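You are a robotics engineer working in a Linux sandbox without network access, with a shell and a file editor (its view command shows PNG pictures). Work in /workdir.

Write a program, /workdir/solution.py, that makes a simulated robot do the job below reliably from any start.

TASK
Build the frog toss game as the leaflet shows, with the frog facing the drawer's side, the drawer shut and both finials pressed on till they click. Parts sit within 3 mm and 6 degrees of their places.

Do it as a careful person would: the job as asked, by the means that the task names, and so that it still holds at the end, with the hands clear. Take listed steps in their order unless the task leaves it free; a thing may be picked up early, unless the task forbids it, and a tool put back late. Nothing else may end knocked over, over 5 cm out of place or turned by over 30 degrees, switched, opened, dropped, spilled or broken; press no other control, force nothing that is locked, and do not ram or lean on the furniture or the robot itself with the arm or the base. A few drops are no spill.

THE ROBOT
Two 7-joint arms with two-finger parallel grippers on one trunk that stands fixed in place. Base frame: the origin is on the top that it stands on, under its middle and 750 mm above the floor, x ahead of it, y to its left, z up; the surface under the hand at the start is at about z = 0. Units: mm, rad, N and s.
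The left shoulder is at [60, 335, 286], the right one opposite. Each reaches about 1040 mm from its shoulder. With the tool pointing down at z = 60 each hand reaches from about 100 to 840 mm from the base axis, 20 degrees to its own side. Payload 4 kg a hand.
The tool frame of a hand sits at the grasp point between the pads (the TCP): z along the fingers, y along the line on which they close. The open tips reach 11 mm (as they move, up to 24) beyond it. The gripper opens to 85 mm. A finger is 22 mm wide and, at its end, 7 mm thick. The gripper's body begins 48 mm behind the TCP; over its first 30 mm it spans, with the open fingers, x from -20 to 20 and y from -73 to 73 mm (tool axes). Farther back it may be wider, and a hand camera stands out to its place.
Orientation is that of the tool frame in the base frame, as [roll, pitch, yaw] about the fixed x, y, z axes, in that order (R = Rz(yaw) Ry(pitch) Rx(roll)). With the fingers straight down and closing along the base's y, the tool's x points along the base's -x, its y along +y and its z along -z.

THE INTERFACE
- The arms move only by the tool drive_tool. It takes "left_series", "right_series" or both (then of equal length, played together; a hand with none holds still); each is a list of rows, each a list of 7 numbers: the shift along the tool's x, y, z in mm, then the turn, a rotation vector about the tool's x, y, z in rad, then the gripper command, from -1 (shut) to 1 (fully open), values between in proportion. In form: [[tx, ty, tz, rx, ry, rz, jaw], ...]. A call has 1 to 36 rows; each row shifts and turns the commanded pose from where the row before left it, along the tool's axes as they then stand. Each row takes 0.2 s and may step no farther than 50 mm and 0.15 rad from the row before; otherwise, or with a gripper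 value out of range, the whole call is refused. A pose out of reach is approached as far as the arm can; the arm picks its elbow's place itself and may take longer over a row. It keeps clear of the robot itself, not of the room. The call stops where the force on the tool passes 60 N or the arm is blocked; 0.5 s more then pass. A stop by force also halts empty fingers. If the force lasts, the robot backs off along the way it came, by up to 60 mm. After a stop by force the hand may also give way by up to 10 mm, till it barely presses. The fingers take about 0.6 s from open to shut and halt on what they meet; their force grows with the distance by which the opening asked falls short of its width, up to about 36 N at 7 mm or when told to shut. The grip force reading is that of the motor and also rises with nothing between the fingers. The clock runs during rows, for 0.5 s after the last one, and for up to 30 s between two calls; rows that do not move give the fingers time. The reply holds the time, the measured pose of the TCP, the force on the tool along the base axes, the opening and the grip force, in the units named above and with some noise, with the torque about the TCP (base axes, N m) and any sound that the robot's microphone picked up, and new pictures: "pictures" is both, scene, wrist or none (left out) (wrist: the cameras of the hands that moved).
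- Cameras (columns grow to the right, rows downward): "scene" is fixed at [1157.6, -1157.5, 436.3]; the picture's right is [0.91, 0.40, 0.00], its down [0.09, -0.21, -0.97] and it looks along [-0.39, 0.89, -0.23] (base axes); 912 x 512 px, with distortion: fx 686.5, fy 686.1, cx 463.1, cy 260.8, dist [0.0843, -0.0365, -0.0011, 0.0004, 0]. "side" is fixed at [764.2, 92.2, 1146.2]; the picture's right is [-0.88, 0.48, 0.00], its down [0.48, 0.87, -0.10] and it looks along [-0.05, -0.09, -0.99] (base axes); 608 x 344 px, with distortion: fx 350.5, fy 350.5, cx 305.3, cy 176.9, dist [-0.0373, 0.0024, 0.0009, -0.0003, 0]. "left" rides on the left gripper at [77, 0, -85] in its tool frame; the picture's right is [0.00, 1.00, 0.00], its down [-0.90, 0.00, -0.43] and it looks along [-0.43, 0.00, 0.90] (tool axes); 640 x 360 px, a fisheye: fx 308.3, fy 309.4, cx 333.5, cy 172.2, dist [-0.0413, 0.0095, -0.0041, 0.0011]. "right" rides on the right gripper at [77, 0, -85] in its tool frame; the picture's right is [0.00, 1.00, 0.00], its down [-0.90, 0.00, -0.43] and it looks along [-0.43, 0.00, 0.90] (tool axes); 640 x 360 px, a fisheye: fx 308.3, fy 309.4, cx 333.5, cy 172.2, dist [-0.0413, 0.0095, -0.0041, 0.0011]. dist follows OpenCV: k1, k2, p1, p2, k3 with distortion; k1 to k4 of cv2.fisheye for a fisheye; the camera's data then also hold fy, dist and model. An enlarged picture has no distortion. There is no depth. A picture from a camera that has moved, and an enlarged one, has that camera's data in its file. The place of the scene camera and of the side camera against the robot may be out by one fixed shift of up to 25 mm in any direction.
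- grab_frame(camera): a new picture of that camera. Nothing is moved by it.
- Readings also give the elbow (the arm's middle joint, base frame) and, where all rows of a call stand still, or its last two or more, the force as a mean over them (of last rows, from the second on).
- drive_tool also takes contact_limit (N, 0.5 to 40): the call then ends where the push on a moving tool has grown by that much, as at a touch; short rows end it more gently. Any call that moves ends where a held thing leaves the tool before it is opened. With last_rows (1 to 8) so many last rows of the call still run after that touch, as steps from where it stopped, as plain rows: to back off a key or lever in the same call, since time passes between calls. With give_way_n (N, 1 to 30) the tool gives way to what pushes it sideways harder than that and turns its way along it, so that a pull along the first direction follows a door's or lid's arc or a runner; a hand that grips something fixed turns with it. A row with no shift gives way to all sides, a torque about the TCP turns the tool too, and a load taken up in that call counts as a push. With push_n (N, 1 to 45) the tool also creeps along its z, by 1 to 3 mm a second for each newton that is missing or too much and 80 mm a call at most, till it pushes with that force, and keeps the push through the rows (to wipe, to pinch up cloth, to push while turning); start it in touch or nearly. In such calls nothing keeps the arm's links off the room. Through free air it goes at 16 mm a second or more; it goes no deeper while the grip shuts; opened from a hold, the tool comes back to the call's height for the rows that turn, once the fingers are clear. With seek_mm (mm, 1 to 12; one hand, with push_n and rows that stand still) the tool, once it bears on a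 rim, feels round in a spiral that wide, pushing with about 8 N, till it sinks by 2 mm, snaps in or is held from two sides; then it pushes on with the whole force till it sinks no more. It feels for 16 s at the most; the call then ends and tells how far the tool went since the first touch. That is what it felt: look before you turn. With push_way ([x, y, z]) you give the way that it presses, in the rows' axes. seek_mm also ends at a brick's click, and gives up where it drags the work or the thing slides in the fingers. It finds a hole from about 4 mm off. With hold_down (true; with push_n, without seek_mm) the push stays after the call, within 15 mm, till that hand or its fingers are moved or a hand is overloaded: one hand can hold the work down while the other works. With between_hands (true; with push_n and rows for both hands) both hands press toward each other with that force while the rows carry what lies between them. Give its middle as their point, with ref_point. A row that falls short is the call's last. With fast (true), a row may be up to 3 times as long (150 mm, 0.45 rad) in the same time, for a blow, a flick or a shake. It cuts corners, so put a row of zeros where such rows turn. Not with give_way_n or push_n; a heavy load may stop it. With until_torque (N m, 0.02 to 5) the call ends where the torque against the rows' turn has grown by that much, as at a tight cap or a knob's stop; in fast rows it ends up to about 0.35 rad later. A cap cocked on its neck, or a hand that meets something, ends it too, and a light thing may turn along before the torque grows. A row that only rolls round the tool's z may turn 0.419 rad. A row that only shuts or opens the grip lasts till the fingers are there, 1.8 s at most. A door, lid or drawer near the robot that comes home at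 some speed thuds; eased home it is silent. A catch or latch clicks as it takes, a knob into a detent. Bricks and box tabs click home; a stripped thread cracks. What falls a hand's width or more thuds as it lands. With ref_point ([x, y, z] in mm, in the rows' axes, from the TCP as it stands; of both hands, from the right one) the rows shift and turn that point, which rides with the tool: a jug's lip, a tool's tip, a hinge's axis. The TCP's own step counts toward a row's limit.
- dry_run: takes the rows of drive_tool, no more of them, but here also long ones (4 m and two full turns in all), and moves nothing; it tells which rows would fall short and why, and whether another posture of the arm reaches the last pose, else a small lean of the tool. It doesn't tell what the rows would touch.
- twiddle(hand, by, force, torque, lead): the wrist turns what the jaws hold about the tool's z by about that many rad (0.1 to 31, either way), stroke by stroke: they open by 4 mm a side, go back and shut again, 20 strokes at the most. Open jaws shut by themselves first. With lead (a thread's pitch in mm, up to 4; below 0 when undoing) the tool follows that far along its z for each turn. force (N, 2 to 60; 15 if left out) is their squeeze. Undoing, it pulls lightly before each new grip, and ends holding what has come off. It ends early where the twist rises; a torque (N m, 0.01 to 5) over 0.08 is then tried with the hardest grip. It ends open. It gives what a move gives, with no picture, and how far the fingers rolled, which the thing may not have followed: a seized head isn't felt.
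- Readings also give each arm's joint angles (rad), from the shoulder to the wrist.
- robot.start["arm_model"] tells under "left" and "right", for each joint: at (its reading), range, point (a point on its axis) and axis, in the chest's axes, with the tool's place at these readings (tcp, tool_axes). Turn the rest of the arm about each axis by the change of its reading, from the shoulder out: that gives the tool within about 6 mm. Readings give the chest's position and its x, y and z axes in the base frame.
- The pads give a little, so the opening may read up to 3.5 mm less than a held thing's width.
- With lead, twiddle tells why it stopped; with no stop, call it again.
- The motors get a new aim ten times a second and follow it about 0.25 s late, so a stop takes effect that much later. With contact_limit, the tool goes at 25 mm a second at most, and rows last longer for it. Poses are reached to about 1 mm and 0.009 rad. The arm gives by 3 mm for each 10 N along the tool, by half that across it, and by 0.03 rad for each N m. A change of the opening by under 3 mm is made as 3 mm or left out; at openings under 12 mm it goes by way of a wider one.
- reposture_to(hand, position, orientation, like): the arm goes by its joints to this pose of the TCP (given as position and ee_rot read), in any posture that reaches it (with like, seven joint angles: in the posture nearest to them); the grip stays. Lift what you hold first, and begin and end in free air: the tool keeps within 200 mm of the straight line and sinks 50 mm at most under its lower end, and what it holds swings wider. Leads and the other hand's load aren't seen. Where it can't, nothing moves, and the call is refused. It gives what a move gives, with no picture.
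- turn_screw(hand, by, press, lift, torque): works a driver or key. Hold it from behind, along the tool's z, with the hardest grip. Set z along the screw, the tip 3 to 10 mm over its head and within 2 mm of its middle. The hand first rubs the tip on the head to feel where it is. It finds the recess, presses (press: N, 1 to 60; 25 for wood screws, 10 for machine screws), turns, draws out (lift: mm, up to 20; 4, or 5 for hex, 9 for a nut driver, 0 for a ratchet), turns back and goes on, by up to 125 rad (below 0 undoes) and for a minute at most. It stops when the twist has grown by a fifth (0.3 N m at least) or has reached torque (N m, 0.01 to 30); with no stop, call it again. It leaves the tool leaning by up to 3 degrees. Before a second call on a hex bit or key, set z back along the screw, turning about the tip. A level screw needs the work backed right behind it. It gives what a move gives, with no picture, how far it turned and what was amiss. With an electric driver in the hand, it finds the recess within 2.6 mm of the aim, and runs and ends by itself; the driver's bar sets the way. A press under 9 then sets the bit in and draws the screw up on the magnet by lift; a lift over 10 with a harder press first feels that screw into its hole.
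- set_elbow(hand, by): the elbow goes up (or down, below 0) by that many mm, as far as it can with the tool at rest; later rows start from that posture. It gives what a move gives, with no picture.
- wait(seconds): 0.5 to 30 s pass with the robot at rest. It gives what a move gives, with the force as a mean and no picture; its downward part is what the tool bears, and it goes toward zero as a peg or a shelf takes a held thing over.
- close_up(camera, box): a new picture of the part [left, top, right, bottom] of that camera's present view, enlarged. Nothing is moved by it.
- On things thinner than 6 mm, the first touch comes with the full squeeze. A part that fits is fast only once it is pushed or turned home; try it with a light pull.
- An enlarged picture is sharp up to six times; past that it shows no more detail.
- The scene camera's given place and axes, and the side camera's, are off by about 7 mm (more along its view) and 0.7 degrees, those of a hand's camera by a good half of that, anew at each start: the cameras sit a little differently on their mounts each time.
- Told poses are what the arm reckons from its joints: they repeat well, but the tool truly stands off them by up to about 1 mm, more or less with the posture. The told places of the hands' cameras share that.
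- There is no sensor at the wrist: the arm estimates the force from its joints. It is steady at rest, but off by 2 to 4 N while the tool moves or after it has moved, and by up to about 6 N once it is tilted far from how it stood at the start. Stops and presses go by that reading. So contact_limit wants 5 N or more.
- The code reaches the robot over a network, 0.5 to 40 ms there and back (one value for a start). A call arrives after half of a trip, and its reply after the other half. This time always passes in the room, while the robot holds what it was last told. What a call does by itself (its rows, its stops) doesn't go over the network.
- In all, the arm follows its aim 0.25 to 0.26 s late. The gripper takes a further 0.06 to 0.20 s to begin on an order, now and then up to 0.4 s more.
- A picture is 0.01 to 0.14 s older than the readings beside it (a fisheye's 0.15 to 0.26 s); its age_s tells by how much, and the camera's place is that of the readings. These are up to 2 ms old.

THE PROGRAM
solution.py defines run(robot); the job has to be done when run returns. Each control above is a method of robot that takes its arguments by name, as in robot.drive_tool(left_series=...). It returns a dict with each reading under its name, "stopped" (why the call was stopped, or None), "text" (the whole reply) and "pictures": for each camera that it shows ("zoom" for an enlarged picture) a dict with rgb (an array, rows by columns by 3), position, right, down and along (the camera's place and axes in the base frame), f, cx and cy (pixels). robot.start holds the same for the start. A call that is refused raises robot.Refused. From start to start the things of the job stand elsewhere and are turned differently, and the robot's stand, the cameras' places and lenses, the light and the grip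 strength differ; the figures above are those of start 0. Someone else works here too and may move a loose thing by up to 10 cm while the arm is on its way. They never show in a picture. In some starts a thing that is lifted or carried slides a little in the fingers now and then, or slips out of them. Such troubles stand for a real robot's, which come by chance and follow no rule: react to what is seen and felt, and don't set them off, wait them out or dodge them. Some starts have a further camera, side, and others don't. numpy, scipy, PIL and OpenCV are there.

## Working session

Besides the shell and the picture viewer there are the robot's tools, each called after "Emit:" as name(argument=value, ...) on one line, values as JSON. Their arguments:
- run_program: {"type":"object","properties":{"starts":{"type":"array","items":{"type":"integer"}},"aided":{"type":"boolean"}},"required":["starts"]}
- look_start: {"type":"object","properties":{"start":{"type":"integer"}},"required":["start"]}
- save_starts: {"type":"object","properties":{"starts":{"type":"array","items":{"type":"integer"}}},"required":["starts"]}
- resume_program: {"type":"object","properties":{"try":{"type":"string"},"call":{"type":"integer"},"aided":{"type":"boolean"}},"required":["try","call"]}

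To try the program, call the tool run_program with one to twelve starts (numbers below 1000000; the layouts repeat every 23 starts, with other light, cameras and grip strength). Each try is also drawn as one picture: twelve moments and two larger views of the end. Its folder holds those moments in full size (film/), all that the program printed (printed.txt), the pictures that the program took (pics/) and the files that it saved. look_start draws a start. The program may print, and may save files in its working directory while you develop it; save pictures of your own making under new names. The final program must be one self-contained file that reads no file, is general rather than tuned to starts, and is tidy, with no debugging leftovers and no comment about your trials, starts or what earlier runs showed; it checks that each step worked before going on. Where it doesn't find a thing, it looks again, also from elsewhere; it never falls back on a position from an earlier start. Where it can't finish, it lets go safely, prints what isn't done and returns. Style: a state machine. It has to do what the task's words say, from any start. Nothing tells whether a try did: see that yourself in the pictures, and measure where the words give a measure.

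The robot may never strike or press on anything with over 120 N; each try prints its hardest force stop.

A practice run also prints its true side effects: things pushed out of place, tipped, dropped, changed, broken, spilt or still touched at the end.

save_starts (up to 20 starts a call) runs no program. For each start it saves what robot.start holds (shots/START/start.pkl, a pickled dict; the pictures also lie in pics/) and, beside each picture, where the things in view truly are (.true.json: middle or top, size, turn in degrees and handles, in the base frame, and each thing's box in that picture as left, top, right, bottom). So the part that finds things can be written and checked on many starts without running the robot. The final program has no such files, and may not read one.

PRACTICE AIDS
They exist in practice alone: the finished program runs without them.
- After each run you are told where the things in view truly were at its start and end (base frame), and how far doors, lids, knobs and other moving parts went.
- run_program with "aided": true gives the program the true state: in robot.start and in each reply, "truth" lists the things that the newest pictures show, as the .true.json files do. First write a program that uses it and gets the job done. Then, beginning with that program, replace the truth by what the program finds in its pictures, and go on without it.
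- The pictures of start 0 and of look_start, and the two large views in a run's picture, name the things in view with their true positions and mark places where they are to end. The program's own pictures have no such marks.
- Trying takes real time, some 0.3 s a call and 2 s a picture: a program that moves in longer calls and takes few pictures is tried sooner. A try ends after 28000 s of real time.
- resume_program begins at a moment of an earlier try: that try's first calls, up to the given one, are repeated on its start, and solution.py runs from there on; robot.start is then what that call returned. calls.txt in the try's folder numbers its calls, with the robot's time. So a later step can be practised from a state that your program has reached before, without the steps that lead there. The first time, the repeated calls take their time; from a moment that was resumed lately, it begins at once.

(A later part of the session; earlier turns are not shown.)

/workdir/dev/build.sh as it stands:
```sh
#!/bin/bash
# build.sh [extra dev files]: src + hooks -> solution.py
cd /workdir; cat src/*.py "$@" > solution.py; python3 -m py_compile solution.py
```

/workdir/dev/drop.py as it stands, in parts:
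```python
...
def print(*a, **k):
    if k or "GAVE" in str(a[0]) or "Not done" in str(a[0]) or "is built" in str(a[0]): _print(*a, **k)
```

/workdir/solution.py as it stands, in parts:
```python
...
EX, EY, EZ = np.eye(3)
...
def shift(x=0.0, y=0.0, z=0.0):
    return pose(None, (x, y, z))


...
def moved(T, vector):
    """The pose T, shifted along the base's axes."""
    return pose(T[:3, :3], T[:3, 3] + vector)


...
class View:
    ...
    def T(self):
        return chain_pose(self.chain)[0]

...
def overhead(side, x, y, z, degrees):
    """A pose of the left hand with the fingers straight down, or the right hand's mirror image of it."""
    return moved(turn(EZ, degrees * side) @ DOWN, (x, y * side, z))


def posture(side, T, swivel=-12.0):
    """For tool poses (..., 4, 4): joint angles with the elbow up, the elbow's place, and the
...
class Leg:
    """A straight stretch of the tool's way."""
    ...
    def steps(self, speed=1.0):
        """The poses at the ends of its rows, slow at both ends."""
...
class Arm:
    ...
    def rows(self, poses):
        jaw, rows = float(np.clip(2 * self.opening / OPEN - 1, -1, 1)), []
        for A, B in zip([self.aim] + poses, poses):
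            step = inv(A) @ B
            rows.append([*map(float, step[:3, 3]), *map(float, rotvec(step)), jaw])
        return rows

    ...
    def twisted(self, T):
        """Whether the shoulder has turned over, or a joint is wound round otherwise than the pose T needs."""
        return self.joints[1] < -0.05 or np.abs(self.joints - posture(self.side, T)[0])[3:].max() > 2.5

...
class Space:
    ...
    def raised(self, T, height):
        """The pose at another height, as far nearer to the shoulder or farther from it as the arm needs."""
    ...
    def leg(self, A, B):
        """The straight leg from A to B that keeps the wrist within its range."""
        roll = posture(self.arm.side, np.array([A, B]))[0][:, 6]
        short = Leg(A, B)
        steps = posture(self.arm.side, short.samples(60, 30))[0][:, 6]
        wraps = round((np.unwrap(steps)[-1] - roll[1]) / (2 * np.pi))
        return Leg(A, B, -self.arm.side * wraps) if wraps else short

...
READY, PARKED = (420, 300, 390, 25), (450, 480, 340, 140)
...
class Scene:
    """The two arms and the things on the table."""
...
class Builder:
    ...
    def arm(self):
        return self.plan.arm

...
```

View /workdir/runs/036_start406/film.png

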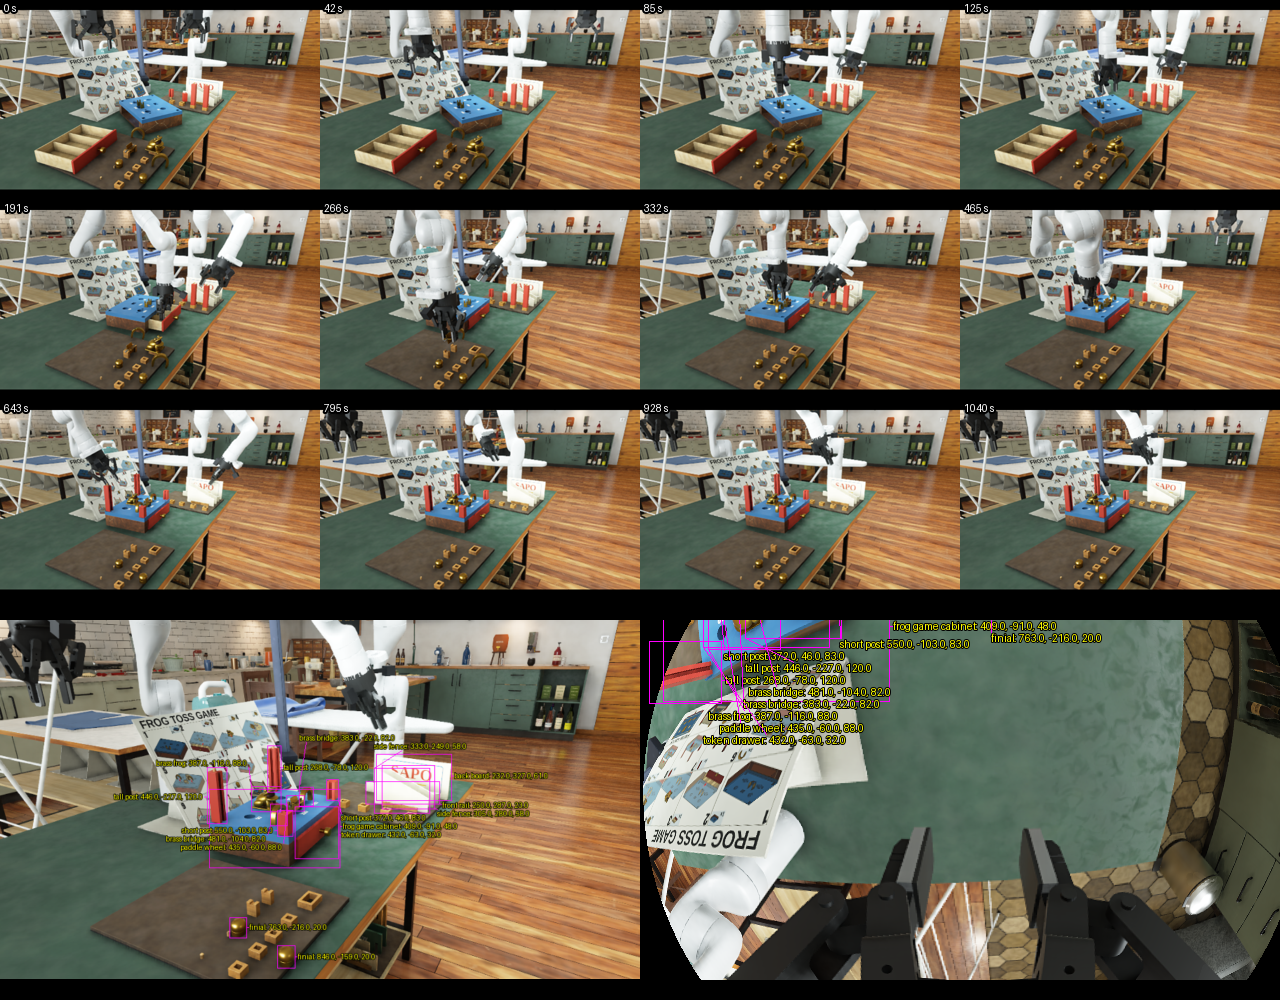

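```bash
cd /workdir && cat src/40_robot.py
```

```text
# --------------------------------------------------------------------------------------
# The robot
# --------------------------------------------------------------------------------------

UPPER_ARM, FOREARM, HAND = 420.8, 314.4, 309.5
DOWN = pose(np.diag([-1.0, 1.0, -1.0]))
OPEN = 85.0
ROW_MM, ROW_DEGREES = 48.0, 8.3
STANDOFF = 70.0     # the hand comes in straight from this far


def finger_tip(width):
    """How far the finger tips reach beyond the tool's centre at this opening."""
    return np.sqrt(57.5 ** 2 - (width / 2 - 5.5) ** 2) - 33


class Gripper:
    """The hand's shape at one opening, with fine and coarse sets of spheres that cover it."""

    def __init__(self, width):
        inner, tip, knuckle = width / 2, finger_tip(width), -66 - 23 * width / OPEN

        def link(side, half_x, *joints):
            return Solid(np.vstack([corners(half_x, span(side, y - r, y + r), (z - r, z + r))
                                    for y, z, r in joints]), DARK)

        pads, links = [], []
        for s in SIDES:
            pads += [box(11, span(s, inner, inner + 7), (tip - 37.5, tip), DARK),
                     box(7.5, span(s, inner + 7, inner + 13.5), (tip - 42, tip - 6.5), DARK)]
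            follower, coupler = (inner + 7.5, tip - 43.5, 5), (inner + 25.5, tip - 50, 5.5)
            links += [link(s, 14, follower, coupler), link(s, 14, coupler, (61, knuckle, 6)),
                      link(s, 14, (61, knuckle, 6), (30, -88, 6)), link(s, 19.5, follower, (13.2, -81, 5))]
        body = [Solid(np.vstack([corners(16, 20, (-52, -48)), corners(20, 43, (-101, -84))]), DARK),
                box((-56, -30), 13, (-122, -84), DARK), lathe([(38, -145), (38, -101)], DARK, sides=10),
                box((-46, 70), 46, (-162, -144), DARK), lathe([(48, -HAND - 45), (48, -162)], WHITE, sides=10)]
        camera = [box((64, 100), 14, (-116, -82), DARK), box((30, 80), 14, (-144, -105), DARK)]
        self.shape, self.seen_from_own_camera = Shape(pads + links + body + camera, 1e3), Shape(pads + links, 1e3)
        self.fine = np.vstack([cover(pads, 4, 0), cover(links, 7, 2), cover(body[:4] + camera, 14, 5), wrist_spheres()])
        self.coarse = np.vstack([cover(pads + links, 24, 0), cover(body[:4] + camera, 30, 3), wrist_spheres()])


def cover(solids, spacing, radius):
    """Spheres (x, y, z, radius) along the edges of some solids."""
    points = [np.linspace(s.points[a], s.points[b], int(np.linalg.norm(s.points[a] - s.points[b]) / spacing) + 2)
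              for s in solids for a, b in s.edges[:, :2]]
    points = np.vstack(points)
    points = points[np.unique(np.rint(points / (0.6 * spacing)), axis=0, return_index=True)[1]]
    return spheres_at(points, radius)


def wrist_spheres():
    return np.array([(0, 0, z, 56.0) for z in (-195, -235, -275, -HAND)])


@functools.lru_cache(maxsize=None)
def gripper(width):
    return Gripper(width)


def shoulder_of(side):
    return np.array([60.0, 330.0 * side, 286.0])


def wrist_of(T):
    return T[..., :3, 3] - HAND * T[..., :3, 2]


def overhead(side, x, y, z, degrees):
    """A pose of the left hand with the fingers straight down, or the right hand's mirror image of it."""
    return moved(turn(EZ, degrees * side) @ DOWN, (x, y * side, z))


def posture(side, T, swivel=-12.0):
    """For tool poses (..., 4, 4): joint angles with the elbow up, the elbow's place, and the
    margin in rad that the joints have left. The upper arm has to lean forward, or the shoulder may turn over."""
    R, shoulder = T[..., :3, :3], shoulder_of(side)
    line = wrist_of(T) - shoulder
    reach, ahead = np.linalg.norm(line, axis=-1), unit(line)
    up = unit(EZ - ahead * ahead[..., 2:])
    bulge = np.cos(np.radians(swivel)) * up + side * np.sin(np.radians(swivel)) * np.cross(up, ahead)
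    foot = np.minimum((UPPER_ARM ** 2 - FOREARM ** 2 + reach ** 2) / (2 * reach), UPPER_ARM)[..., None]
    upper = foot * ahead + np.sqrt(UPPER_ARM ** 2 - foot ** 2) * bulge
    fore, hinge = unit(line - upper), np.cross(bulge, ahead)
    wrist = np.stack([np.cross(hinge, fore), hinge, fore], -2) @ (R * [-1, -1, 1])
    level = unit(np.cross(EZ, upper))
    q = np.stack([-side * np.arctan2(upper[..., 1], upper[..., 0]), np.arccos(upper[..., 2] / UPPER_ARM),
                  side * np.arctan2((np.cross(level, hinge) * unit(upper)).sum(-1), (level * hinge).sum(-1)),
                  np.arccos(np.clip((unit(upper) * fore).sum(-1), -1, 1)),
                  side * np.arctan2(wrist[..., 1, 2], wrist[..., 0, 2]), np.arccos(np.clip(wrist[..., 2, 2], -1, 1)),
                  side * np.arctan2(wrist[..., 2, 1], -wrist[..., 2, 0])], -1)
    forward = np.arccos(ahead[..., 2]) - np.arccos(foot[..., 0] / UPPER_ARM)
    margin = np.min([(722 - reach) / 100, 2.45 - q[..., 3], 2.4 - np.abs(q[..., 4]), q[..., 5] - 0.2, 1.98 - q[..., 5],
                     2.9 - np.abs(q[..., 6]), (upper[..., 2] - 20) / 100, forward - 0.13], axis=0)
    return q, shoulder + upper, margin


def sweep(A, B, shares, whole_turns=0):
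    """Tool poses on the straight way from A to B; the tool may roll the long way round."""
    lean = aligning(A[:3, 2], B[:3, 2])
    left = (lean @ A)[:3, :3].T @ B[:3, :3]
    roll = np.arctan2(left[1, 0], left[0, 0]) + 2 * np.pi * whole_turns
    shares = np.asarray(shares, float)[:, None]
    poses = np.tile(np.eye(4), (len(shares), 1, 1))
    poses[:, :3, :3] = (Rotation.from_rotvec(shares * rotvec(lean)).as_matrix() @ A[:3, :3]
                        @ Rotation.from_rotvec(shares * roll * EZ).as_matrix())
    poses[:, :3, 3] = A[:3, 3] + shares * (B[:3, 3] - A[:3, 3])
    return poses


class Leg:
    """A straight stretch of the tool's way."""

    def __init__(self, A, B, whole_turns=0):
        self.A, self.B, self.whole_turns = A, B, whole_turns
        self.mm = np.linalg.norm(B[:3, 3] - A[:3, 3])
        steps = self.at(np.linspace(0, 1, 9))
        self.degrees = 8 * max(apart(steps[k], steps[k + 1])[1] for k in (0, 4, 7))
        self.rows = max(self.mm / ROW_MM, self.degrees / ROW_DEGREES)

    def at(self, shares):
        return sweep(self.A, self.B, shares, self.whole_turns)

    def samples(self, mm, degrees):
        return self.at(np.linspace(0, 1, int(max(self.mm / mm, self.degrees / degrees)) + 2))

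    def steps(self, speed=1.0):
        """The poses at the ends of its rows, slow at both ends."""
        for count in itertools.count(1):
            k = np.arange(count)
            pace = np.minimum(1, np.minimum(k + 0.8, count - k - 0.4) / 1.7)
            if pace.sum() * speed >= self.rows:
                return list(self.at(np.cumsum(pace) / pace.sum()))


class Arm:
    """One arm: what it was told, what it reads, its camera, and what it holds."""

    def __init__(self, robot, name, side):
        self.robot, self.name, self.side = robot, name, side
        self.read(robot.start)
        self.aim, self.opening = self.T, OPEN
        picture = robot.start["pictures"][name]
        self.lens, self.camera = Lens(picture), inv(self.T) @ told_pose(picture)
        self.mount = Joint(np.eye(4), 4.0, 0.5)
        self.load = self.grip = self.held_width = self.stopped = None
        self.clicked = False

    def read(self, reply):
        reading = lambda key: np.array(reply[f"{self.name}_{key}"], float)
        self.T = pose(Rotation.from_euler("xyz", reading("ee_rot")).as_matrix(), reading("position"))
        self.joints, self.elbow = reading("joint angles"), reading("elbow")
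        self.width = float(reading("gripper_width"))
        self.force = reading("ft_force")  # dev

    @property
    def gripper(self):
        return gripper(int(round(np.clip(self.width, 0, OPEN))))

    @property
    def eye(self):
        """The camera's pose in the tool's frame."""
        return self.camera @ self.mount.T

    def rows(self, poses):
        jaw, rows = float(np.clip(2 * self.opening / OPEN - 1, -1, 1)), []
        for A, B in zip([self.aim] + poses, poses):
            step = inv(A) @ B
            rows.append([*map(float, step[:3, 3]), *map(float, rotvec(step)), jaw])
        return rows

    def arrived(self, reply, poses):
        """Takes in the reply to rows that were to lead through these poses."""
        self.read(reply)
        mm, degrees = apart(poses[-1], self.T)
        lost = reply["stopped"] or mm > 12 or degrees > 4
        self.aim = self.T if lost else poses[-1]
        if self.load:
            self.load.T = self.T @ self.grip
        return not lost

    def follow(self, poses, **options):
        """Leads the tool through the poses; tells whether it got to the end."""
        for k in range(0, len(poses), 36):
            some = poses[k:k + 36]
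            reply = self.robot.drive_tool(**{f"{self.name}_series": self.rows(some)}, **options)
            self.clicked |= "snap" in reply["text"] or "click" in reply["text"]
            self.stopped = reply["stopped"]
            if not self.arrived(reply, some):
                return False
        return True

    def can_follow(self, legs):
        """Asks the robot whether its joints allow this way."""
        poses = [T for leg in legs for T in leg.steps()]
        if not poses:
            return True
        reply = self.robot.dry_run(**{f"{self.name}_series": self.rows(poses[::-(len(poses) // 36 + 1)][::-1])})
        if "short" in reply["text"]: log("dry", reply["text"][:130])  # dev
        return "short" not in reply["text"]

    def straight(self, goal, speed=1.0, rest=0, **options):
        return self.follow(Leg(self.aim, goal).steps(speed) + [goal] * rest, **options)

    def creep(self, goal, row_mm, limit, rest=0):
        """Goes straight to the goal in short rows, but stops where it meets a push of this many N."""
        return self.follow(list(Leg(self.aim, goal).samples(row_mm, row_mm / 2)[1:]) + [goal] * rest, contact_limit=limit)

    def corrected(self, goal):
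        """A goal straight ahead, shifted against the way in which the tool now stands aside from its line."""
        ahead, error = unit(goal[:3, 3] - self.aim[:3, 3]), self.T[:3, 3] - self.aim[:3, 3]
        return moved(goal, -0.7 * np.clip(error - ahead * (error @ ahead), -1.2, 1.2))

    def press(self, force):
        """Pushes straight down with this many N for two seconds."""
        self.follow([self.aim] * 10, push_n=force, push_way=list(map(float, -self.T[2, :3])))
        self.aim = self.T

    def resettle(self):
        """At rest in free air: lets what the arm reads correct the reckoning of what it was told."""
        mm, degrees = apart(self.aim, self.T)
        log("resettle", self.name, (self.T - self.aim)[:3, 3], round(degrees, 2), "q", self.joints, "elbow", (self.elbow - posture(self.side, self.T)[1]).round())  # dev
        self.aim = between(self.aim, self.T, 0.8 if mm > 1.2 or degrees > 0.5 else 0.2)

    def elbows(self, poses):
        """Where the elbow will be at each of the poses: the arm moves its joints as little as it can, so it swivels."""
        swivels, joints, places = np.arange(-90, 70, 0.1)[:, None], self.joints, []
        for T in poses:
            choices, elbows, _ = posture(self.side, np.broadcast_to(T, (len(swivels), 4, 4)), swivels)
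            best = np.argmin((((choices - joints + np.pi) % (2 * np.pi) - np.pi) ** 2).sum(1))
            joints = choices[best]
            places.append(elbows[best])
        return places

    def raise_elbow(self):
        sunk = posture(self.side, self.T, 0)[1][2] - self.elbow[2]
        if sunk > 10:
            self.read(self.robot.set_elbow(hand=self.name, by=float(sunk)))
            log("elbow raised", self.name, round(sunk), (self.elbow - posture(self.side, self.T, 0)[1]).round(), (self.T - self.aim)[:3, 3])  # dev

    def twisted(self, T):
        """Whether the shoulder has turned over, or a joint is wound round otherwise than the pose T needs."""
        return self.joints[1] < -0.05 or np.abs(self.joints - posture(self.side, T)[0])[3:].max() > 2.5

    def reposture(self, T):
        """Goes to a pose by its joints, into the posture with the elbow up."""
        self.read(self.robot.reposture_to(hand=self.name, position=list(T[:3, 3]), like=list(posture(self.side, T)[0]),
                                          orientation=list(Rotation.from_matrix(T[:3, :3]).as_euler("xyz"))))
        self.aim = self.T

    def set_opening(self, width):
        self.opening = width
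        return self.follow([self.aim])

    def shut_on(self, width):
        """Shuts the fingers in small steps, so that they don't jerk a thing of this width. Their tips advance as they
        shut, so they go only as far as the hardest grip needs; the next move tells them to shut."""
        steps = [*np.arange(min(self.opening, width + 10) - 3.2, max(width - 4, 0), -3.2), max(width - 13, 0)]
        self.opening = 0
        reply = self.robot.drive_tool(**{f"{self.name}_series": [[0] * 6 + [float(2 * w / OPEN - 1)] for w in steps]})
        self.arrived(reply, [self.aim])

    def let_go(self, opening):
        """Opens the fingers and draws them back."""
        self.load = None
        self.set_opening(opening)
        self.creep(self.aim @ shift(z=-25), 5.0, 15)
        self.straight(self.aim @ shift(z=25 - STANDOFF), rest=2)
        self.resettle()

    def view(self, picture, wobble=None, others=()):
        """A view from this hand's camera; the wobble stands for what the arm doesn't know of its pose."""
        tool = self.T
        wobble = wobble or Joint(np.eye(4), 0.5, 0.06)
        view = View(picture, [tool, wobble, self.camera, self.mount],
                    [Body(self.gripper.seen_from_own_camera, tool)] + [Body(a.gripper.shape, a.T) for a in others])
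        view.arm, view.tool, view.wobble = self, tool, wobble
        return view

    def zoom(self, point, size):
        """An enlarged picture of about this many mm round a point, or None if that is out of view."""
        local = apply(inv(self.T @ self.eye), point)
        middle = self.lens.project(local)
        half = np.clip(self.lens.f[0] * np.arctan(size / 2 / np.linalg.norm(local)), 53, self.lens.size[1] / 2 - 1)
        rim = np.array([66, 0])     # the fisheye's corners can't be enlarged
        if not self.lens.inside(middle, rim - half / 2):
            return None
        middle = np.clip(middle, rim + half, self.lens.size - rim - half)
        frame = [int(round(v)) for v in (*(middle - half), *(middle + half))]
        return self.robot.close_up(camera=self.name, box=frame)["pictures"]["zoom"]
```

```bash
cd /workdir && cat src/50_space.py; grep -n "no clear way" src/*.py
```

```text
# --------------------------------------------------------------------------------------
# Free space: clear ways for a hand, and places from which its camera sees a thing
# --------------------------------------------------------------------------------------

def spheres_at(points, radius=0.0):
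    return np.c_[points, np.full(len(points), float(radius))]


def spread(poses, spheres):
    """The spheres (x, y, z, radius) of a frame at each of its poses, in one list."""
    poses = np.asarray(poses).reshape(-1, 4, 4)
    centres = np.einsum("kij,nj->kni", poses[:, :3, :3], spheres[:, :3]) + poses[:, None, :3, 3]
    return np.c_[centres.reshape(-1, 3), np.tile(spheres[:, 3], len(poses))]


def gaps(spheres, bodies, enough, table=True):
    """How far each sphere is from the bodies and the table, up to enough."""
    centres, radii = spheres[:, :3], spheres[:, 3]
    result = np.minimum(centres[:, 2] - radii, enough) if table else np.full(len(spheres), float(enough))
    for body in bodies:
        local, shape = apply(inv(body.T), centres), body.shape
        near = np.flatnonzero(np.maximum(shape.low - local, local - shape.high).max(1) < radii + enough)
        if len(near):
            distance = shape.clearance(local[near], radii[near].max() + enough)
            result[near] = np.minimum(result[near], distance - radii[near])
    return result


def limb_spheres(side, elbow, T):
    """Spheres along the forearm and the upper arm. The forearm gets more room, as it swings wider with the elbow."""
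    return np.vstack([spheres_at(np.linspace(wrist_of(T), elbow, 6).reshape(-1, 3), 60),
                      spheres_at(np.linspace(elbow, np.broadcast_to(shoulder_of(side), elbow.shape), 11)[1:-1].reshape(-1, 3), 26)])


class Space:
    """What one arm has to keep clear of: the table, the things on it and the other arm.
    The sag is by how much its load may slide down in the fingers on the way."""

    def __init__(self, arm, other, bodies, sag=0.0):
        self.arm = arm
        self.bodies = [b for b in bodies if b is not arm.load]
        self.other_hand = [Body(other.gripper.shape, other.T)] + ([other.load] if other.load else [])
        self.other_limb = limb_spheres(other.side, other.elbow, other.T)
        self.spheres = arm.gripper.coarse
        if arm.load:
            grips = [moved(arm.grip, -mm * arm.T[2, :3]) for mm in {0.0, sag}]
            self.spheres = np.vstack([self.spheres, spread(grips, cover(arm.load.shape.solids, 14, 0))])
        self.least = np.minimum((-0.12, 150, 20, 30), self.leeway(arm.aim[None]) - (0.02, 4, 2, 2))

    def leeway(self, poses):
        """The margin of the joints, and the gaps from arm to arm, from arm to things and to the other hand."""
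        _, elbows, slack = posture(self.arm.side, poses)
        spheres, limb = spread(poses, self.spheres), limb_spheres(self.arm.side, elbows, poses)
        large = np.vstack([spheres[spheres[:, 3] > 30], limb])
        return np.array([slack.min(), np.linalg.norm(large[:, None, :3] - self.other_limb[None, :, :3], axis=-1).min(),
                         gaps(limb, self.bodies, 25).min(), gaps(np.vstack([spheres, limb]), self.other_hand, 35, table=False).min()])

    def clear(self, poses, margins):
        """Whether the hand and its load keep these margins at these poses, and the arm can take them."""
        poses = np.asarray(poses).reshape(-1, 4, 4)
        joints, _, slack = posture(self.arm.side, poses)
        if slack.min() < self.least[0] or np.abs(np.diff(joints[:, 4:], axis=0)).max(initial=0) > 1.0:
            return False
        wanted = np.repeat(np.broadcast_to(margins, len(poses)), len(self.spheres))
        return (gaps(spread(poses, self.spheres), self.bodies, wanted.max() + 1) >= wanted).all() and (self.leeway(poses) > self.least).all()

    def elbow_room(self, poses):
        """Through how many of the poses the arm gets before its elbow sinks too near to something."""
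        side = self.arm.side
        for count, (T, elbow) in enumerate(zip(poses, self.arm.elbows(poses))):
            sunk, raised = (gaps(limb_spheres(side, place, T), self.bodies, 50).min() for place in (elbow, posture(side, T, 0)[1]))
            if sunk < raised - 4:
                return count
        return len(poses)

    def raised(self, T, height):
        """The pose at another height, as far nearer to the shoulder or farther from it as the arm needs."""
        T = moved(T, (height - T[2, 3]) * EZ)
        line = wrist_of(T) - shoulder_of(self.arm.side)
        level = np.hypot(line[0], line[1])
        nearest = 50 + np.sqrt(max(FOREARM ** 2 - (UPPER_ARM - line[2]) ** 2, 0))
        farthest = np.sqrt(max(705 ** 2 - line[2] ** 2, 1)) - 0.5 * max(line[2] - 330, 0)
        return moved(T, (np.clip(level, nearest, farthest) - level) * unit(line * [1, 1, 0]))

    def leg(self, A, B):
        """The straight leg from A to B that keeps the wrist within its range."""
        roll = posture(self.arm.side, np.array([A, B]))[0][:, 6]
        short = Leg(A, B)
        steps = posture(self.arm.side, short.samples(60, 30))[0][:, 6]
        wraps = round((np.unwrap(steps)[-1] - roll[1]) / (2 * np.pi))
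        return Leg(A, B, -self.arm.side * wraps) if wraps else short

    def route(self, goal, margins=(22,)):
        """The legs of a clear way to the goal that keeps the first of these margins that can be kept, or None."""
        start = self.arm.aim
        level = max(start[2, 3], goal[2, 3])
        ways = [[]]
        for height in level + np.array([0, 45, 90, 140, 200, 260]):
            if height < 430:
                up, over = self.raised(start, height), self.raised(goal, height)
                ways += [[over], [up], [up, over]]
        high, back = max(level, 330), start @ shift(z=-90)
        ways += [[self.raised(start, high), overhead(self.arm.side, x, y, 360, 120), self.raised(goal, high)] for x, y in ((470, 300), (480, 60))]
        ways += [[back, self.raised(back, high), self.raised(goal, high)]]
        for margin, stops in itertools.product(margins, ways):
            stops = [start] + stops + [goal]
            legs = [self.leg(A, B) for A, B in zip(stops, stops[1:]) if max(apart(A, B)) > 0.01]
            if all(self.leg_is_clear(leg, start, goal, margin) for leg in legs) and self.arm.can_follow(legs):
                return legs
        return None

    def leg_is_clear(self, leg, start, goal, margin):
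        poses = leg.samples(max(margin, 8), 9)
        from_end = np.min([np.linalg.norm(poses[:, :3, 3] - T[:3, 3], axis=1)
                           + 60 * np.linalg.norm(poses[:, :3, :3] - T[:3, :3], axis=(1, 2)) for T in (start, goal)], axis=0)
        return self.clear(poses, np.clip(0.3 * from_end - 3, -3, margin))

    def vantages(self, point, distances, elevations):
        """Tool poses whose camera looks at the point, with their lines of sight and a cost in seconds."""
        arm, near = self.arm, self.arm.aim
        azimuth, elevation, distance, yaw = (g.ravel() for g in np.meshgrid(
            np.radians(np.arange(0, 360, 20)), np.radians(elevations), distances, np.arange(0, 360, 24)))
        sight = -np.c_[np.cos(azimuth) * np.cos(elevation), np.sin(azimuth) * np.cos(elevation), np.sin(elevation)]
        level = Rotation.from_euler("z", yaw + heading(near), degrees=True).as_matrix() @ DOWN[:3, :3]
        local = np.einsum("kji,kj->ki", level, sight)
        forward = np.clip(np.arctan2(-local[:, 0], local[:, 2]), *np.radians([8, 21]))
        aside = np.clip(np.arcsin(local[:, 1]), *np.radians([-32, 32]))
        usable = np.c_[-np.sin(forward) * np.cos(aside), np.sin(aside), np.cos(forward) * np.cos(aside)]
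        axis = np.cross(usable, local)
        lean = np.arcsin(np.linalg.norm(axis, axis=1))
        poses = np.tile(np.eye(4), (len(sight), 1, 1))
        poses[:, :3, :3] = level @ Rotation.from_rotvec(unit(axis) * lean[:, None]).as_matrix()
        poses[:, :3, 3] = point - sight * distance[:, None] - poses[:, :3, :3] @ arm.camera[:3, 3]
        joints, _, slack = posture(arm.side, poses)
        roll = np.abs(joints[:, 6] - posture(arm.side, near)[0][6]) + np.linalg.norm(poses[:, :3, 2] - near[:3, 2], axis=1) / 2
        seconds = np.maximum(np.linalg.norm(poses[:, :3, 3] - near[:3, 3], axis=1) / 230, roll / 0.7)
        keep = (slack > 0.05) & (lean < np.radians(48)) & ((usable * local).sum(1) > 0)
        crossing = np.maximum(60 - arm.side * wrist_of(poses)[:, 1], 0) / 60
        return poses[keep], sight[keep], (seconds + lean + crossing)[keep]

    def seen_share(self, T, points, hidden_by):
        """The share of the points that the camera sees with the tool at T."""
        origin = (T @ self.arm.camera)[:3, 3]
        distance = cast(origin, unit(points - origin), hidden_by + self.other_hand)[0]
        return np.mean(distance > np.linalg.norm(points - origin, axis=1) - 3)
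src/70_scene.py:92:            raise Setback(f"the {arm.name} hand has no clear way")
```

```bash
cd /workdir && sed -n 1,200p src/70_scene.py
```

```text
# --------------------------------------------------------------------------------------
# The scene: what is known of the things, and the moving and looking that keep it up to date
# --------------------------------------------------------------------------------------

# Places of the left hand (x, y, z, heading); the right hand's are their mirror images
READY, PARKED = (420, 300, 390, 25), (450, 480, 340, 140)
SURVEY = ((340, 450, 385, 35), (590, 450, 360, 35), (540, 190, 365, 90), (560, 220, 365, 165), (430, 430, 385, 250))
MARGINS = (22, 9, 3)    # a hand that has to get somewhere keeps the first of these that it can
SAG = 24.0              # a carried part gets this much more room below it


class Setback(Exception):
    """Something didn't go as planned."""


def novelty(views, point):
    """Rates lines of sight by how much they differ from those of earlier views."""
    earlier = np.array([unit(point - view.T[:3, 3]) for view in views]).reshape(-1, 3)
    return lambda sights: np.degrees(np.arccos((sights @ earlier.T).max(1, initial=0.57).clip(max=1))) / 7


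class Scene:
    """The two arms and the things on the table."""

    def __init__(self, robot):
        self.robot, self.arms = robot, [Arm(robot, "left", 1), Arm(robot, "right", -1)]
        self.table = self.cabinet = self.drawer = None
        self.fixtures, self.loose, self.lumps = [], [], []
        self.built = {}     # the parts that are built in, each with a joint for its pose in the cabinet's frame

    @property
    def things(self):
        return ([self.cabinet] if self.cabinet else []) + list(self.built) + self.fixtures + self.loose

    @property
    def obstacles(self):
        return self.things + [lump.body for lump in self.lumps]

    @property
    def scenery(self):
        return ([self.table] if self.table else []) + self.things

    def missing(self, name):
        return KINDS[name][1] - sum(part.name == name for part in self.things)

    def build_in(self, part, T):
        self.loose.remove(part)
        self.built[part] = Joint(inv(self.cabinet.T) @ T, *PLAY.get(part.name, (0.3, 0.4)))

    def take_out(self, part):
        del self.built[part]
        self.loose.append(part)

    def other(self, arm):
        return self.arms[arm is self.arms[0]]

    # ---- moving ----

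    def space(self, arm, also=(), sag=0.0):
        return Space(arm, self.other(arm), self.obstacles + list(also), sag)

    def way(self, arm, goal):
        """The legs of a way with as much room as can be had, or None."""
        legs = self.space(arm, sag=SAG).route(goal, MARGINS[:2]) if arm.load else None
        return self.space(arm).route(goal, MARGINS) if legs is None else legs

    def travel(self, arm, legs):
        """Follows the legs. The elbow is raised wherever it would sink too low, also on a stroke from their end."""
        poses = [T for leg in legs for T in leg.steps()] + [legs[-1].B] * 2 if legs else []
        while poses:
            count = max(self.space(arm).elbow_room(poses + [poses[-1] @ shift(z=STANDOFF)]), 3)
            if not arm.follow(poses[:count]):
                raise Setback(f"the {arm.name} arm was stopped on its way: {arm.stopped}")
            if count <= len(poses):
                arm.raise_elbow()
            poses = poses[count:]
        arm.resettle()

    def go(self, arm, goal):
        """Takes a hand to a pose by a clear way; the other hand makes room if it has to."""
        self.untwist(arm)
        other = self.other(arm)
        crowded = np.linalg.norm(other.T[:2, 3] - goal[:2, 3]) < 260 and not other.load
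        legs = None if crowded else self.space(arm, sag=SAG).route(goal)
        for making_room in (other, arm, other):
            if legs is None:
                self.park(making_room)
                legs = self.way(arm, goal)
        if legs is None:
            raise Setback(f"the {arm.name} hand has no clear way")
        self.travel(arm, legs)

    def park(self, arm):
        self.travel(arm, self.way(arm, overhead(arm.side, *PARKED)))

    def untwist(self, arm):
        """A twisted arm goes up into free air and takes its usual posture."""
        if arm.twisted(arm.T):
            parked = overhead(arm.side, *PARKED)
            self.travel(arm, self.space(arm).route(parked) or self.space(arm).route(pose(arm.aim[:3, :3], parked[:3, 3]), MARGINS))
            if arm.T[2, 3] > PARKED[2] - 10:
                arm.reposture(parked)

    def get_ready(self):
        """Takes both hands up over the table, with the elbows raised."""
        for arm in sorted(self.arms, key=lambda arm: -arm.T[2, 3]):
            ready = overhead(arm.side, *READY)
            if self.cabinet:
                self.go(arm, ready)
            else:
                arm.straight(pose(arm.aim[:3, :3], ready[:3, 3]) if arm.twisted(ready) else ready, rest=2)
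            if arm.twisted(ready) or arm.joints[1] < 0:
                arm.reposture(ready)

    # ---- looking ----

    def view(self, arm, point=None, size=None, wobble=None):
        """A view from where the hand is: enlarged round a point, or all of it. None if the point is out of view."""
        picture = arm.zoom(point, size) if size else self.robot.grab_frame(camera=arm.name)["pictures"][arm.name]
        return picture and arm.view(picture, wobble, [self.other(arm)])

    def find_vantage(self, arm, points, hidden_by, worth, distances, elevations, also=()):
        """The legs of a way to where the hand's camera sees the points well, or None."""
        self.untwist(arm)
        space = self.space(arm, also)
        poses, sights, seconds = space.vantages(points.mean(0), distances, elevations)
        costs, best, least, shares, failures = seconds - worth(sights), None, np.inf, {}, 0
        for k in np.argsort(costs)[:900]:
            if costs[k] >= least - 0.5 or failures > 8:
                break
            eye = tuple(np.rint((poses[k] @ arm.camera)[:3, 3]))
            if eye not in shares:
                shares[eye] = space.seen_share(poses[k], points, hidden_by)
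            cost = costs[k] + 14 * max(0.9 - shares[eye], 0)
            if shares[eye] > 0.3 and cost < least - 0.5 and space.clear(poses[k], 25):
                legs = space.route(poses[k])
                failures += legs is None
                if legs is not None:
                    best, least = legs, cost
        return best

    def look_round(self, point, size, count, views=(), body=None, distances=(230, 290), elevations=(42, 55, 70), arms=None):
        """Adds to some views of a point till there are so many, each from another side."""
        hidden_by = [b for b in self.things if b is not body]
        views, hidden_by = list(views), hidden_by + [lump.body for lump in self.lumps if lump.body.shape.clearance(point[None])[0] > 12]
        for arm in arms or sorted(self.arms, key=lambda arm: (arm.load is not None, -arm.side * point[1])):
            if len(views) < count and np.linalg.norm(self.other(arm).T[:2, 3] - point[:2]) < 330:
                self.park(self.other(arm))
            while len(views) < count:
                legs = self.find_vantage(arm, point + corners(9, 9, 6), hidden_by, novelty(views, point), distances, elevations)
                self.travel(arm, legs)
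                view = legs is not None and self.view(arm, point, size)
                if not view:
                    break
                views.append(view)
        return views

    def overview(self):
        """Views of the whole table, taken by both hands at once."""
        self.get_ready()
        views = []
        for stop in SURVEY:
            ways = [self.space(arm).leg(arm.aim, overhead(arm.side, *stop)).steps() for arm in self.arms]
            ways = [way + [way[-1]] * (max(map(len, ways)) + 3 - len(way)) for way in ways]
            reply = self.robot.drive_tool(pictures="wrist", **{f"{arm.name}_series": arm.rows(way)
                                                               for arm, way in zip(self.arms, ways)})
            if not all([arm.arrived(reply, way) for arm, way in zip(self.arms, ways)]):
                raise Setback("an arm was stopped while it looked over the table")
            views += [arm.view(reply["pictures"][arm.name], None, [self.other(arm)]) for arm in self.arms]
        return views

    def measure(self, views, reaches, targets=(), joints=(), spreads=((2, 2, 0.1), (0.01, 0.01, 1)), **options):
        """Fits the cabinet with all that is built in, and further targets. Gives each body's share of edges found."""
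        base = Joint(self.cabinet.T, *spreads)
        targets = [*targets, (self.cabinet, [base])] + [(part, [base, seat]) for part, seat in self.built.items()]
        joints = [*joints, base, *self.built.values(), *{view.wobble: None for view in views}]
        shares = fit(views, targets, joints, self.scenery, reaches, **options)
        return {body: share for (body, _), share in zip(targets, shares)}

    # ---- finding ----

    def survey(self):
        """Looks over the table and finds all that it can."""
        views, first = self.overview(), not self.table
        self.lumps = []
        self.locate_cabinet(views)
        if first:
            self.table = find_table(top_view([Backdrop(view, [self.cabinet]) for view in views], GREEN, 0))
        self.locate_drawer(views)
        self.locate_fixtures(views)
        self.suppose_in_holders()
        if first:
            self.calibrate(views)
        self.confirm_parts(views, list(self.loose))
        self.locate_drawer(views)
        self.find_parts(views, np.array([150, -750, 2]), np.array([950, 750, 75]))

    def locate_cabinet(self, views):
```

```bash
cd /workdir && awk '{print $1,$2,$4}' runs/036_start406/calls.txt | awk 'NR>=554' | awk '{k=$3; if(k==p){n++} else {if(p!="")printf "%s(%s):%sx%d ", s,t,p,n; p=k;n=1;s=$1;t=$2}} END{print s,p,n}' | sed 's/drive_tool/D/g; s/dry_run/dry/g; s/close_up/C/g; s/grab_frame/G/g' | cut -c1-1500; sed -n 455,490p runs/036_start406/calls.txt | tr '\n' ';'; ls runs/036_start406/pics | tail -32 | tr '\n' ' '; sed -n 286,372p src/80_builder.py
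```

```text
554(732.1):Cx1 555(732.1):dryx250 805(749.1):Dx1 806(749.1):Cx1 807(749.1):dryx41 848(754.4):Dx1 849(754.4):Cx1 850(756.7):dryx1 851(763.9):Dx1 852(764.0):Cx1 853(764.8):dryx1 854(770.5):Dx1 855(772.5):dryx1 856(778.2):Dx1 857(778.3):Cx1 858(778.3):dryx2 860(781.1):Dx1 861(781.1):Cx1 862(786.1):dryx1 863(791.5):Dx1 864(792.0):dryx1 865(793.3):Dx1 866(793.3):Gx1 867(794.7):dryx1 868(798.4):Dx1 869(798.4):Gx1 870(798.5):dryx187 1057(809.2):Dx1 1058(809.2):Gx1 1059(809.3):dryx1 1060(811.2):Dx1 1061(811.2):Gx1 1062(811.3):dryx1 1063(813.3):Dx1 1064(813.3):Gx1 1065(814.1):dryx1 1066(819.5):Dx1 1067(819.5):dryx99 1166(824.8):Dx1 1167(824.8):Cx1 1168(824.9):dryx123 1291(836.7):Dx1 1292(836.7):Cx1 1293(836.7):dryx261 1554(854.1):Dx1 1555(854.1):dryx44 1599(859.6):Dx1 1600(859.6):dryx61 1661(862.8):Dx1 1662(862.8):dryx22 1684(867.7):Dx1 1685(867.7):dryx44 1729(873.2):Dx1 1730(873.2):dryx61 1791(876.5):Dx1 1792(876.5):dryx22 1814(881.4):Dx1 1815(881.4):dryx44 1859(887.0):Dx1 1860(887.0):dryx61 1921(890.2):Dx1 1922(890.2):dryx22 1944(895.1):Dx1 1945(895.1):dryx44 1989(900.6):Dx1 1990(900.6):dryx61 2051(903.8):Dx1 2052(903.8):dryx22 2074(908.6):Dx1 2075(908.6):dryx44 2119(914.1):Dx1 2120(914.1):dryx61 2181(917.2):Dx1 2182(917.2):dryx22 2204(922.1):Dx1 2205(922.1):dryx44 2249(927.5):Dx1 2250(927.5):dryx61 2311(930.7):Dx1 2312(930.7):dryx22 2334(935.5):Dx1 2335(935.5):dryx44 2379(941.0):Dx1 2380(941.0):dryx61 2441(944.1):Dx1 2442(944.2):dryx22 2464(949.0):Dx1 2465(949.0):dryx44 2509(954.4)
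455 640.1 s drive_tool;456 643.0 s drive_tool;457 644.2 s drive_tool;458 646.9 s drive_tool;459 649.7 s drive_tool;460 652.4 s drive_tool;461 654.9 s drive_tool;462 655.8 s drive_tool;463 655.8 s dry_run;464 657.3 s drive_tool;465 657.4 s close_up;466 657.4 s dry_run;467 660.1 s drive_tool;468 660.1 s close_up;469 660.2 s dry_run;470 662.7 s drive_tool;471 662.7 s close_up;472 663.2 s dry_run;473 665.3 s drive_tool;474 665.4 s grab_frame;475 665.4 s dry_run;476 670.4 s drive_tool;477 670.4 s grab_frame;478 671.0 s dry_run;479 678.9 s drive_tool;480 683.6 s drive_tool;481 683.6 s grab_frame;482 684.0 s dry_run;483 691.9 s drive_tool;484 699.2 s drive_tool;485 699.2 s grab_frame;486 699.2 s dry_run;487 702.2 s drive_tool;488 702.2 s grab_frame;489 702.9 s dry_run;490 704.7 s drive_tool;528_left.json 528_left.png 532_left.json 532_left.png 535_left.json 535_left.png 538_zoom.json 538_zoom.png 541_zoom.json 541_zoom.png 544_zoom.json 544_zoom.png 562_zoom.json 562_zoom.png 565_zoom.json 565_zoom.png 602_zoom.json 602_zoom.png 854_zoom.json 854_zoom.png 898_zoom.json 898_zoom.png 901_zoom.json 901_zoom.png 906_zoom.json 906_zoom.png 910_zoom.json 910_zoom.png 915_left.json 915_left.png 919_left.json 919_left.png         scene, arm, part = self.scene, self.arm, self.arm.load
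        point, size = part.middle + ahead / 2, 2 * part.shape.radius + 55 + np.linalg.norm(ahead)
        wobble = Joint(np.eye(4), 0.6, 0.08)
        views = [scene.view(arm, point, size, wobble) or scene.view(arm, wobble=wobble)]
        views += filter(None, [scene.view(scene.other(arm), point, size, Joint(np.eye(4), 1.0, 0.15))])
        chain, joint = [arm.T, wobble] + self.hold, self.hold[0]
        before, rest = joint.T, joint.rest

        def fitted(slip, reaches, handicap=0.05, **options):
            joint.T, joint.rest = slip @ before, slip @ rest
            return fit(views, [(part, chain)], [joint], scene.scenery, reaches, **options)[0] - handicap, joint.T, joint.rest

        results = [fitted(np.eye(4), (3, 1.5, 1), 0)]
        if results[0][0] < (WELL_SEEN if len(views) > 1 else SEEN):
            likely = sorted(slips(arm, before[:3, 3]), key=lambda slip: -fitted(slip, (5, 2.5), most=60)[0])
            results += [fitted(slip, (5, 2.5, 1.5, 1)) for slip in likely[:4]]
        _, joint.T, joint.rest = max(results, key=lambda result: result[0])
        shares = scene.measure(views, (3, 1.5, 1, 1), [(part, chain)], [joint])
        part.T = chain_pose(chain)[0]
        arm.grip = inv(arm.T) @ part.T
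        log("grip", part.name, len(views), np.array([r[0] for r in results]), np.array(list(shares.values())[:2]), apply(arm.grip, self.plan.point) - apply(inv(self.plan.tool), self.plan.point), np.degrees(rotvec(arm.grip @ self.plan.tool)), "w", arm.width)  # dev
        snap("grip", views, [part, scene.cabinet] + list(scene.built), scene.scenery)  # dev
        return shares

    def measure_entry(self):
        """Measures the held part against its place."""
        way = self.way(self.step)
        gap = (self.tool_before_entry(0) - self.arm.T)[:3, 3] @ way
        return self.measure_grip((18 + max(gap, 0)) * way)

    def dropped(self):
        """Looks for a part that has slipped out of the fingers: it may have fallen back, or into its place."""
        scene, arm, part = self.scene, self.arm, self.plan.part
        arm.load, self.last_seen = None, part.middle
        arm.set_opening(self.plan.opening)
        trouble = f"the {part.name} slipped out of the fingers"
        if part is scene.cabinet:
            part.T = shift(*part.T[:2, 3]) @ turn(EZ, heading(part.T))
            return self.after(trouble, self.find_cabinet)
        for T in (self.origin, self.plan.target):
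            if np.linalg.norm((T - part.T)[:2, 3]) < 20:
                part.T = T
                return self.after(trouble, self.look_again)
        scene.loose.remove(part)
        return self.after(trouble, self.search)

    def find_cabinet(self):
        """A free hand looks where the cabinet stands."""
        scene, self.plan.cabinet_checked = self.scene, True
        scene.look_for_cabinet(scene.other(self.arm) if self.arm.load else self.arm)
        return self.choose

    def hold_up(self):
        """Holds a board up for the other hand: to build it in, or failing that, to hand it back another way."""
        scene, giver, board = self.scene, self.arm, self.plan.part
        taker, (goals, came_from), space = scene.other(giver), self.goals(), scene.space(giver)
        scene.park(taker)
        for goals in (goals, ()):
            poses = (T for T in presentations(giver, taker, goals, came_from)[::2] if space.clear(T, 40))
            for T in itertools.islice(poses, 6):
                if takeover_plan(taker, Body(board.shape, T @ giver.grip, board.name), T, giver.width, goals, space.bodies, came_from):
                    scene.go(giver, T)
                    return self.hand_over
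        self.plan.failures += 2
        return self.after(f"the {board.name} can't be handed over", self.check_grip)

    def hand_over(self):
        """The other hand looks at the board that is held up, and takes it by its faces."""
        scene, giver, board, release = self.scene, self.arm, self.plan.part, self.plan.release
        taker, (goals, came_from), others = scene.other(giver), self.goals(), [b for b in scene.obstacles if b is not board]
        scene.travel(taker, scene.find_vantage(taker, board.middle + corners(9, 9, 9), [], lambda sights: 6 * np.abs(sights @ board.T[:3, 1]),
                                               (330, 400), (25, 40, 55)))
        self.measure_grip(np.zeros(3))
        plan = (takeover_plan(taker, board, giver.T, giver.width, goals, others, came_from)
                or takeover_plan(taker, board, giver.T, giver.width, (), others, came_from))
        taker.opening = plan.opening if plan else OPEN
        legs = plan and scene.way(taker, board.T @ plan.tool @ shift(z=-STANDOFF - 25))
        log("hand over", plan and plan.final, legs and len(legs))  # dev
        scene.travel(taker, legs)
        if not legs or self.measure_grip(np.zeros(3))[board] < SEEN or not self.take(plan):
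            self.plan.failures += 1
            return self.after(f"the other hand can't take the {board.name}", self.check_grip)
        giver.let_go(release)
        scene.park(giver)
        self.origin = resting(board.name, EZ, apply(self.origin, board.shape.middle) - 3 * EZ, heading(board.T))
        return self.regrasped(self.check_grip)
```

```bash
cd /workdir && cat > dev/t46.py <<'E'


def run(robot):
    robot.start = dict(robot.wait(seconds=0.5))
    robot.start["pictures"] = {n: robot.grab_frame(camera=n)["pictures"][n] for n in ("left", "right")}
    s = Scene(robot); arm = s.arms[0]
    def state():
        print("T", arm.T[:3, 3], "z", arm.T[:3, 2], "x", arm.T[:3, 0], "\nq", arm.joints, "elbow", arm.elbow, "\nmodel", *posture(1, arm.T), "twisted", arm.twisted(arm.T))
    def ask(tag, legs):
        poses = [T for leg in legs for T in leg.steps()]
        t = robot.dry_run(left_series=arm.rows(poses[::-(len(poses) // 36 + 1)][::-1]))["text"]
        print(tag, len(poses), t[:420].replace("\n", " | "))
    state()
    space = s.space(arm)
    parked = overhead(1, *PARKED)
    ask("park", [space.leg(arm.aim, parked)])
    up = space.raised(arm.aim, 340)
    ask("up+park", [space.leg(arm.aim, up), space.leg(up, parked)])
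    ask("up", [space.leg(arm.aim, moved(arm.aim, 40 * EZ))])
    ask("back", [space.leg(arm.aim, arm.aim @ shift(z=-40))])
    ask("ahead", [space.leg(arm.aim, moved(arm.aim, 40 * EX))])
    ask("still", [Leg(arm.aim, moved(arm.aim, 1 * EX))])
E
dev/build.sh dev/hook.py dev/t46.py
```

```text
(no output)
```

Emit:
resume_program(try="036_start406", call=1555)

```text
start 406: the program ran to its end; ended at 855 s after 9 calls; force stops 0; side effects: none; picture: runs/037_start406/film.png
truly, at the start (base frame, mm): frog game cabinet middle [431.0, -54.0, 48.0], turned 15.0 degrees; short post middle [213.0, 125.0, 38.0], turned -135.0 degrees; short post middle [305.0, 171.0, 38.0], turned 88.0 degrees; tall post middle [373.0, 192.0, 77.0], turned 133.0 degrees; tall post middle [420.0, 236.0, 77.0], turned 133.0 degrees; back board middle [222.0, 318.0, 61.0], turned -137.0 degrees; front rail middle [250.0, 287.0, 23.0], turned -137.0 degrees; side fence middle [305.0, 280.0, 58.0], turned -137.0 degrees; side fence middle [333.0, 249.0, 58.0], turned -137.0 degrees; brass bridge middle [605.0, -132.0, 27.0], turned 76.0 degrees; brass bridge middle [795.0, -96.0, 27.0], turned 77.0 degrees; brass frog middle [718.0, -92.0, 40.0], turned 136.0 degrees; paddle wheel middle [706.0, -176.0, 30.0], turned 136.0 degrees; token drawer middle [640.0, -328.0, 30.0], turned 142.0 degrees; finial middle [847.0, -159.0, 20.0], turned 79.0 degrees; finial middle [763.0, -216.0, 20.0], turned -116.0 degrees
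truly, at the end (base frame, mm): frog game cabinet middle [409.0, -91.0, 48.0], turned 140.0 degrees; short post middle [550.0, -103.0, 83.0], turned 141.0 degrees; short post middle [372.0, 46.0, 83.0], turned -130.0 degrees; tall post middle [446.0, -227.0, 120.0], turned 50.0 degrees; tall post middle [268.0, -78.0, 120.0], turned -40.0 degrees; back board middle [232.0, 327.0, 61.0], turned -137.0 degrees; front rail middle [250.0, 287.0, 23.0], turned -137.0 degrees; side fence middle [305.0, 280.0, 58.0], turned -137.0 degrees; side fence middle [333.0, 249.0, 58.0], turned -137.0 degrees; brass bridge middle [481.0, -104.0, 82.0], turned -40.0 degrees; brass bridge middle [383.0, -22.0, 82.0], turned -39.0 degrees; brass frog middle [387.0, -116.0, 88.0], turned 141.0 degrees; paddle wheel middle [435.0, -60.0, 88.0], turned 140.0 degrees; token drawer middle [432.0, -63.0, 32.0], turned 140.0 degrees; finial middle [846.0, -159.0, 20.0], turned 79.0 degrees; finial middle [763.0, -216.0, 20.0], turned -116.0 degrees
T [255.6 206.5 231.6] z [-0.08  0.46 -0.88] x [-0.13  0.87  0.47] 
q [-2.6  -0.24  2.81  2.    0.32  1.36 -2.74] elbow [133.1 264.9 695. ] 
model [ 1.43  0.28  0.68  1.99  0.12  1.32 -2.51] [ 76.13 213.86 690.13] 0.10141159900225094 twisted True
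park 19 left hand would fall short: row 10, 11, 12, 13, 14, 15, 16, 17, 18, 19 (row 10: joint 1, 3 at its end (1 is at the shoulder); short by 21.0 mm and 0.14 rad; another posture of the arm reaches the last pose)
up+park 23 left hand would fall short: row 14, 15, 16, 17, 18, 19, 20, 21, 22, 23 (row 14: joint 1, 3 at its end (1 is at the shoulder); short by 20.0 mm and 0.14 rad; another posture of the arm reaches the last pose)
up 3 every row is in reach
back 3 every row is in reach
ahead 3 every row is in reach
still 1 every row is in reach
```

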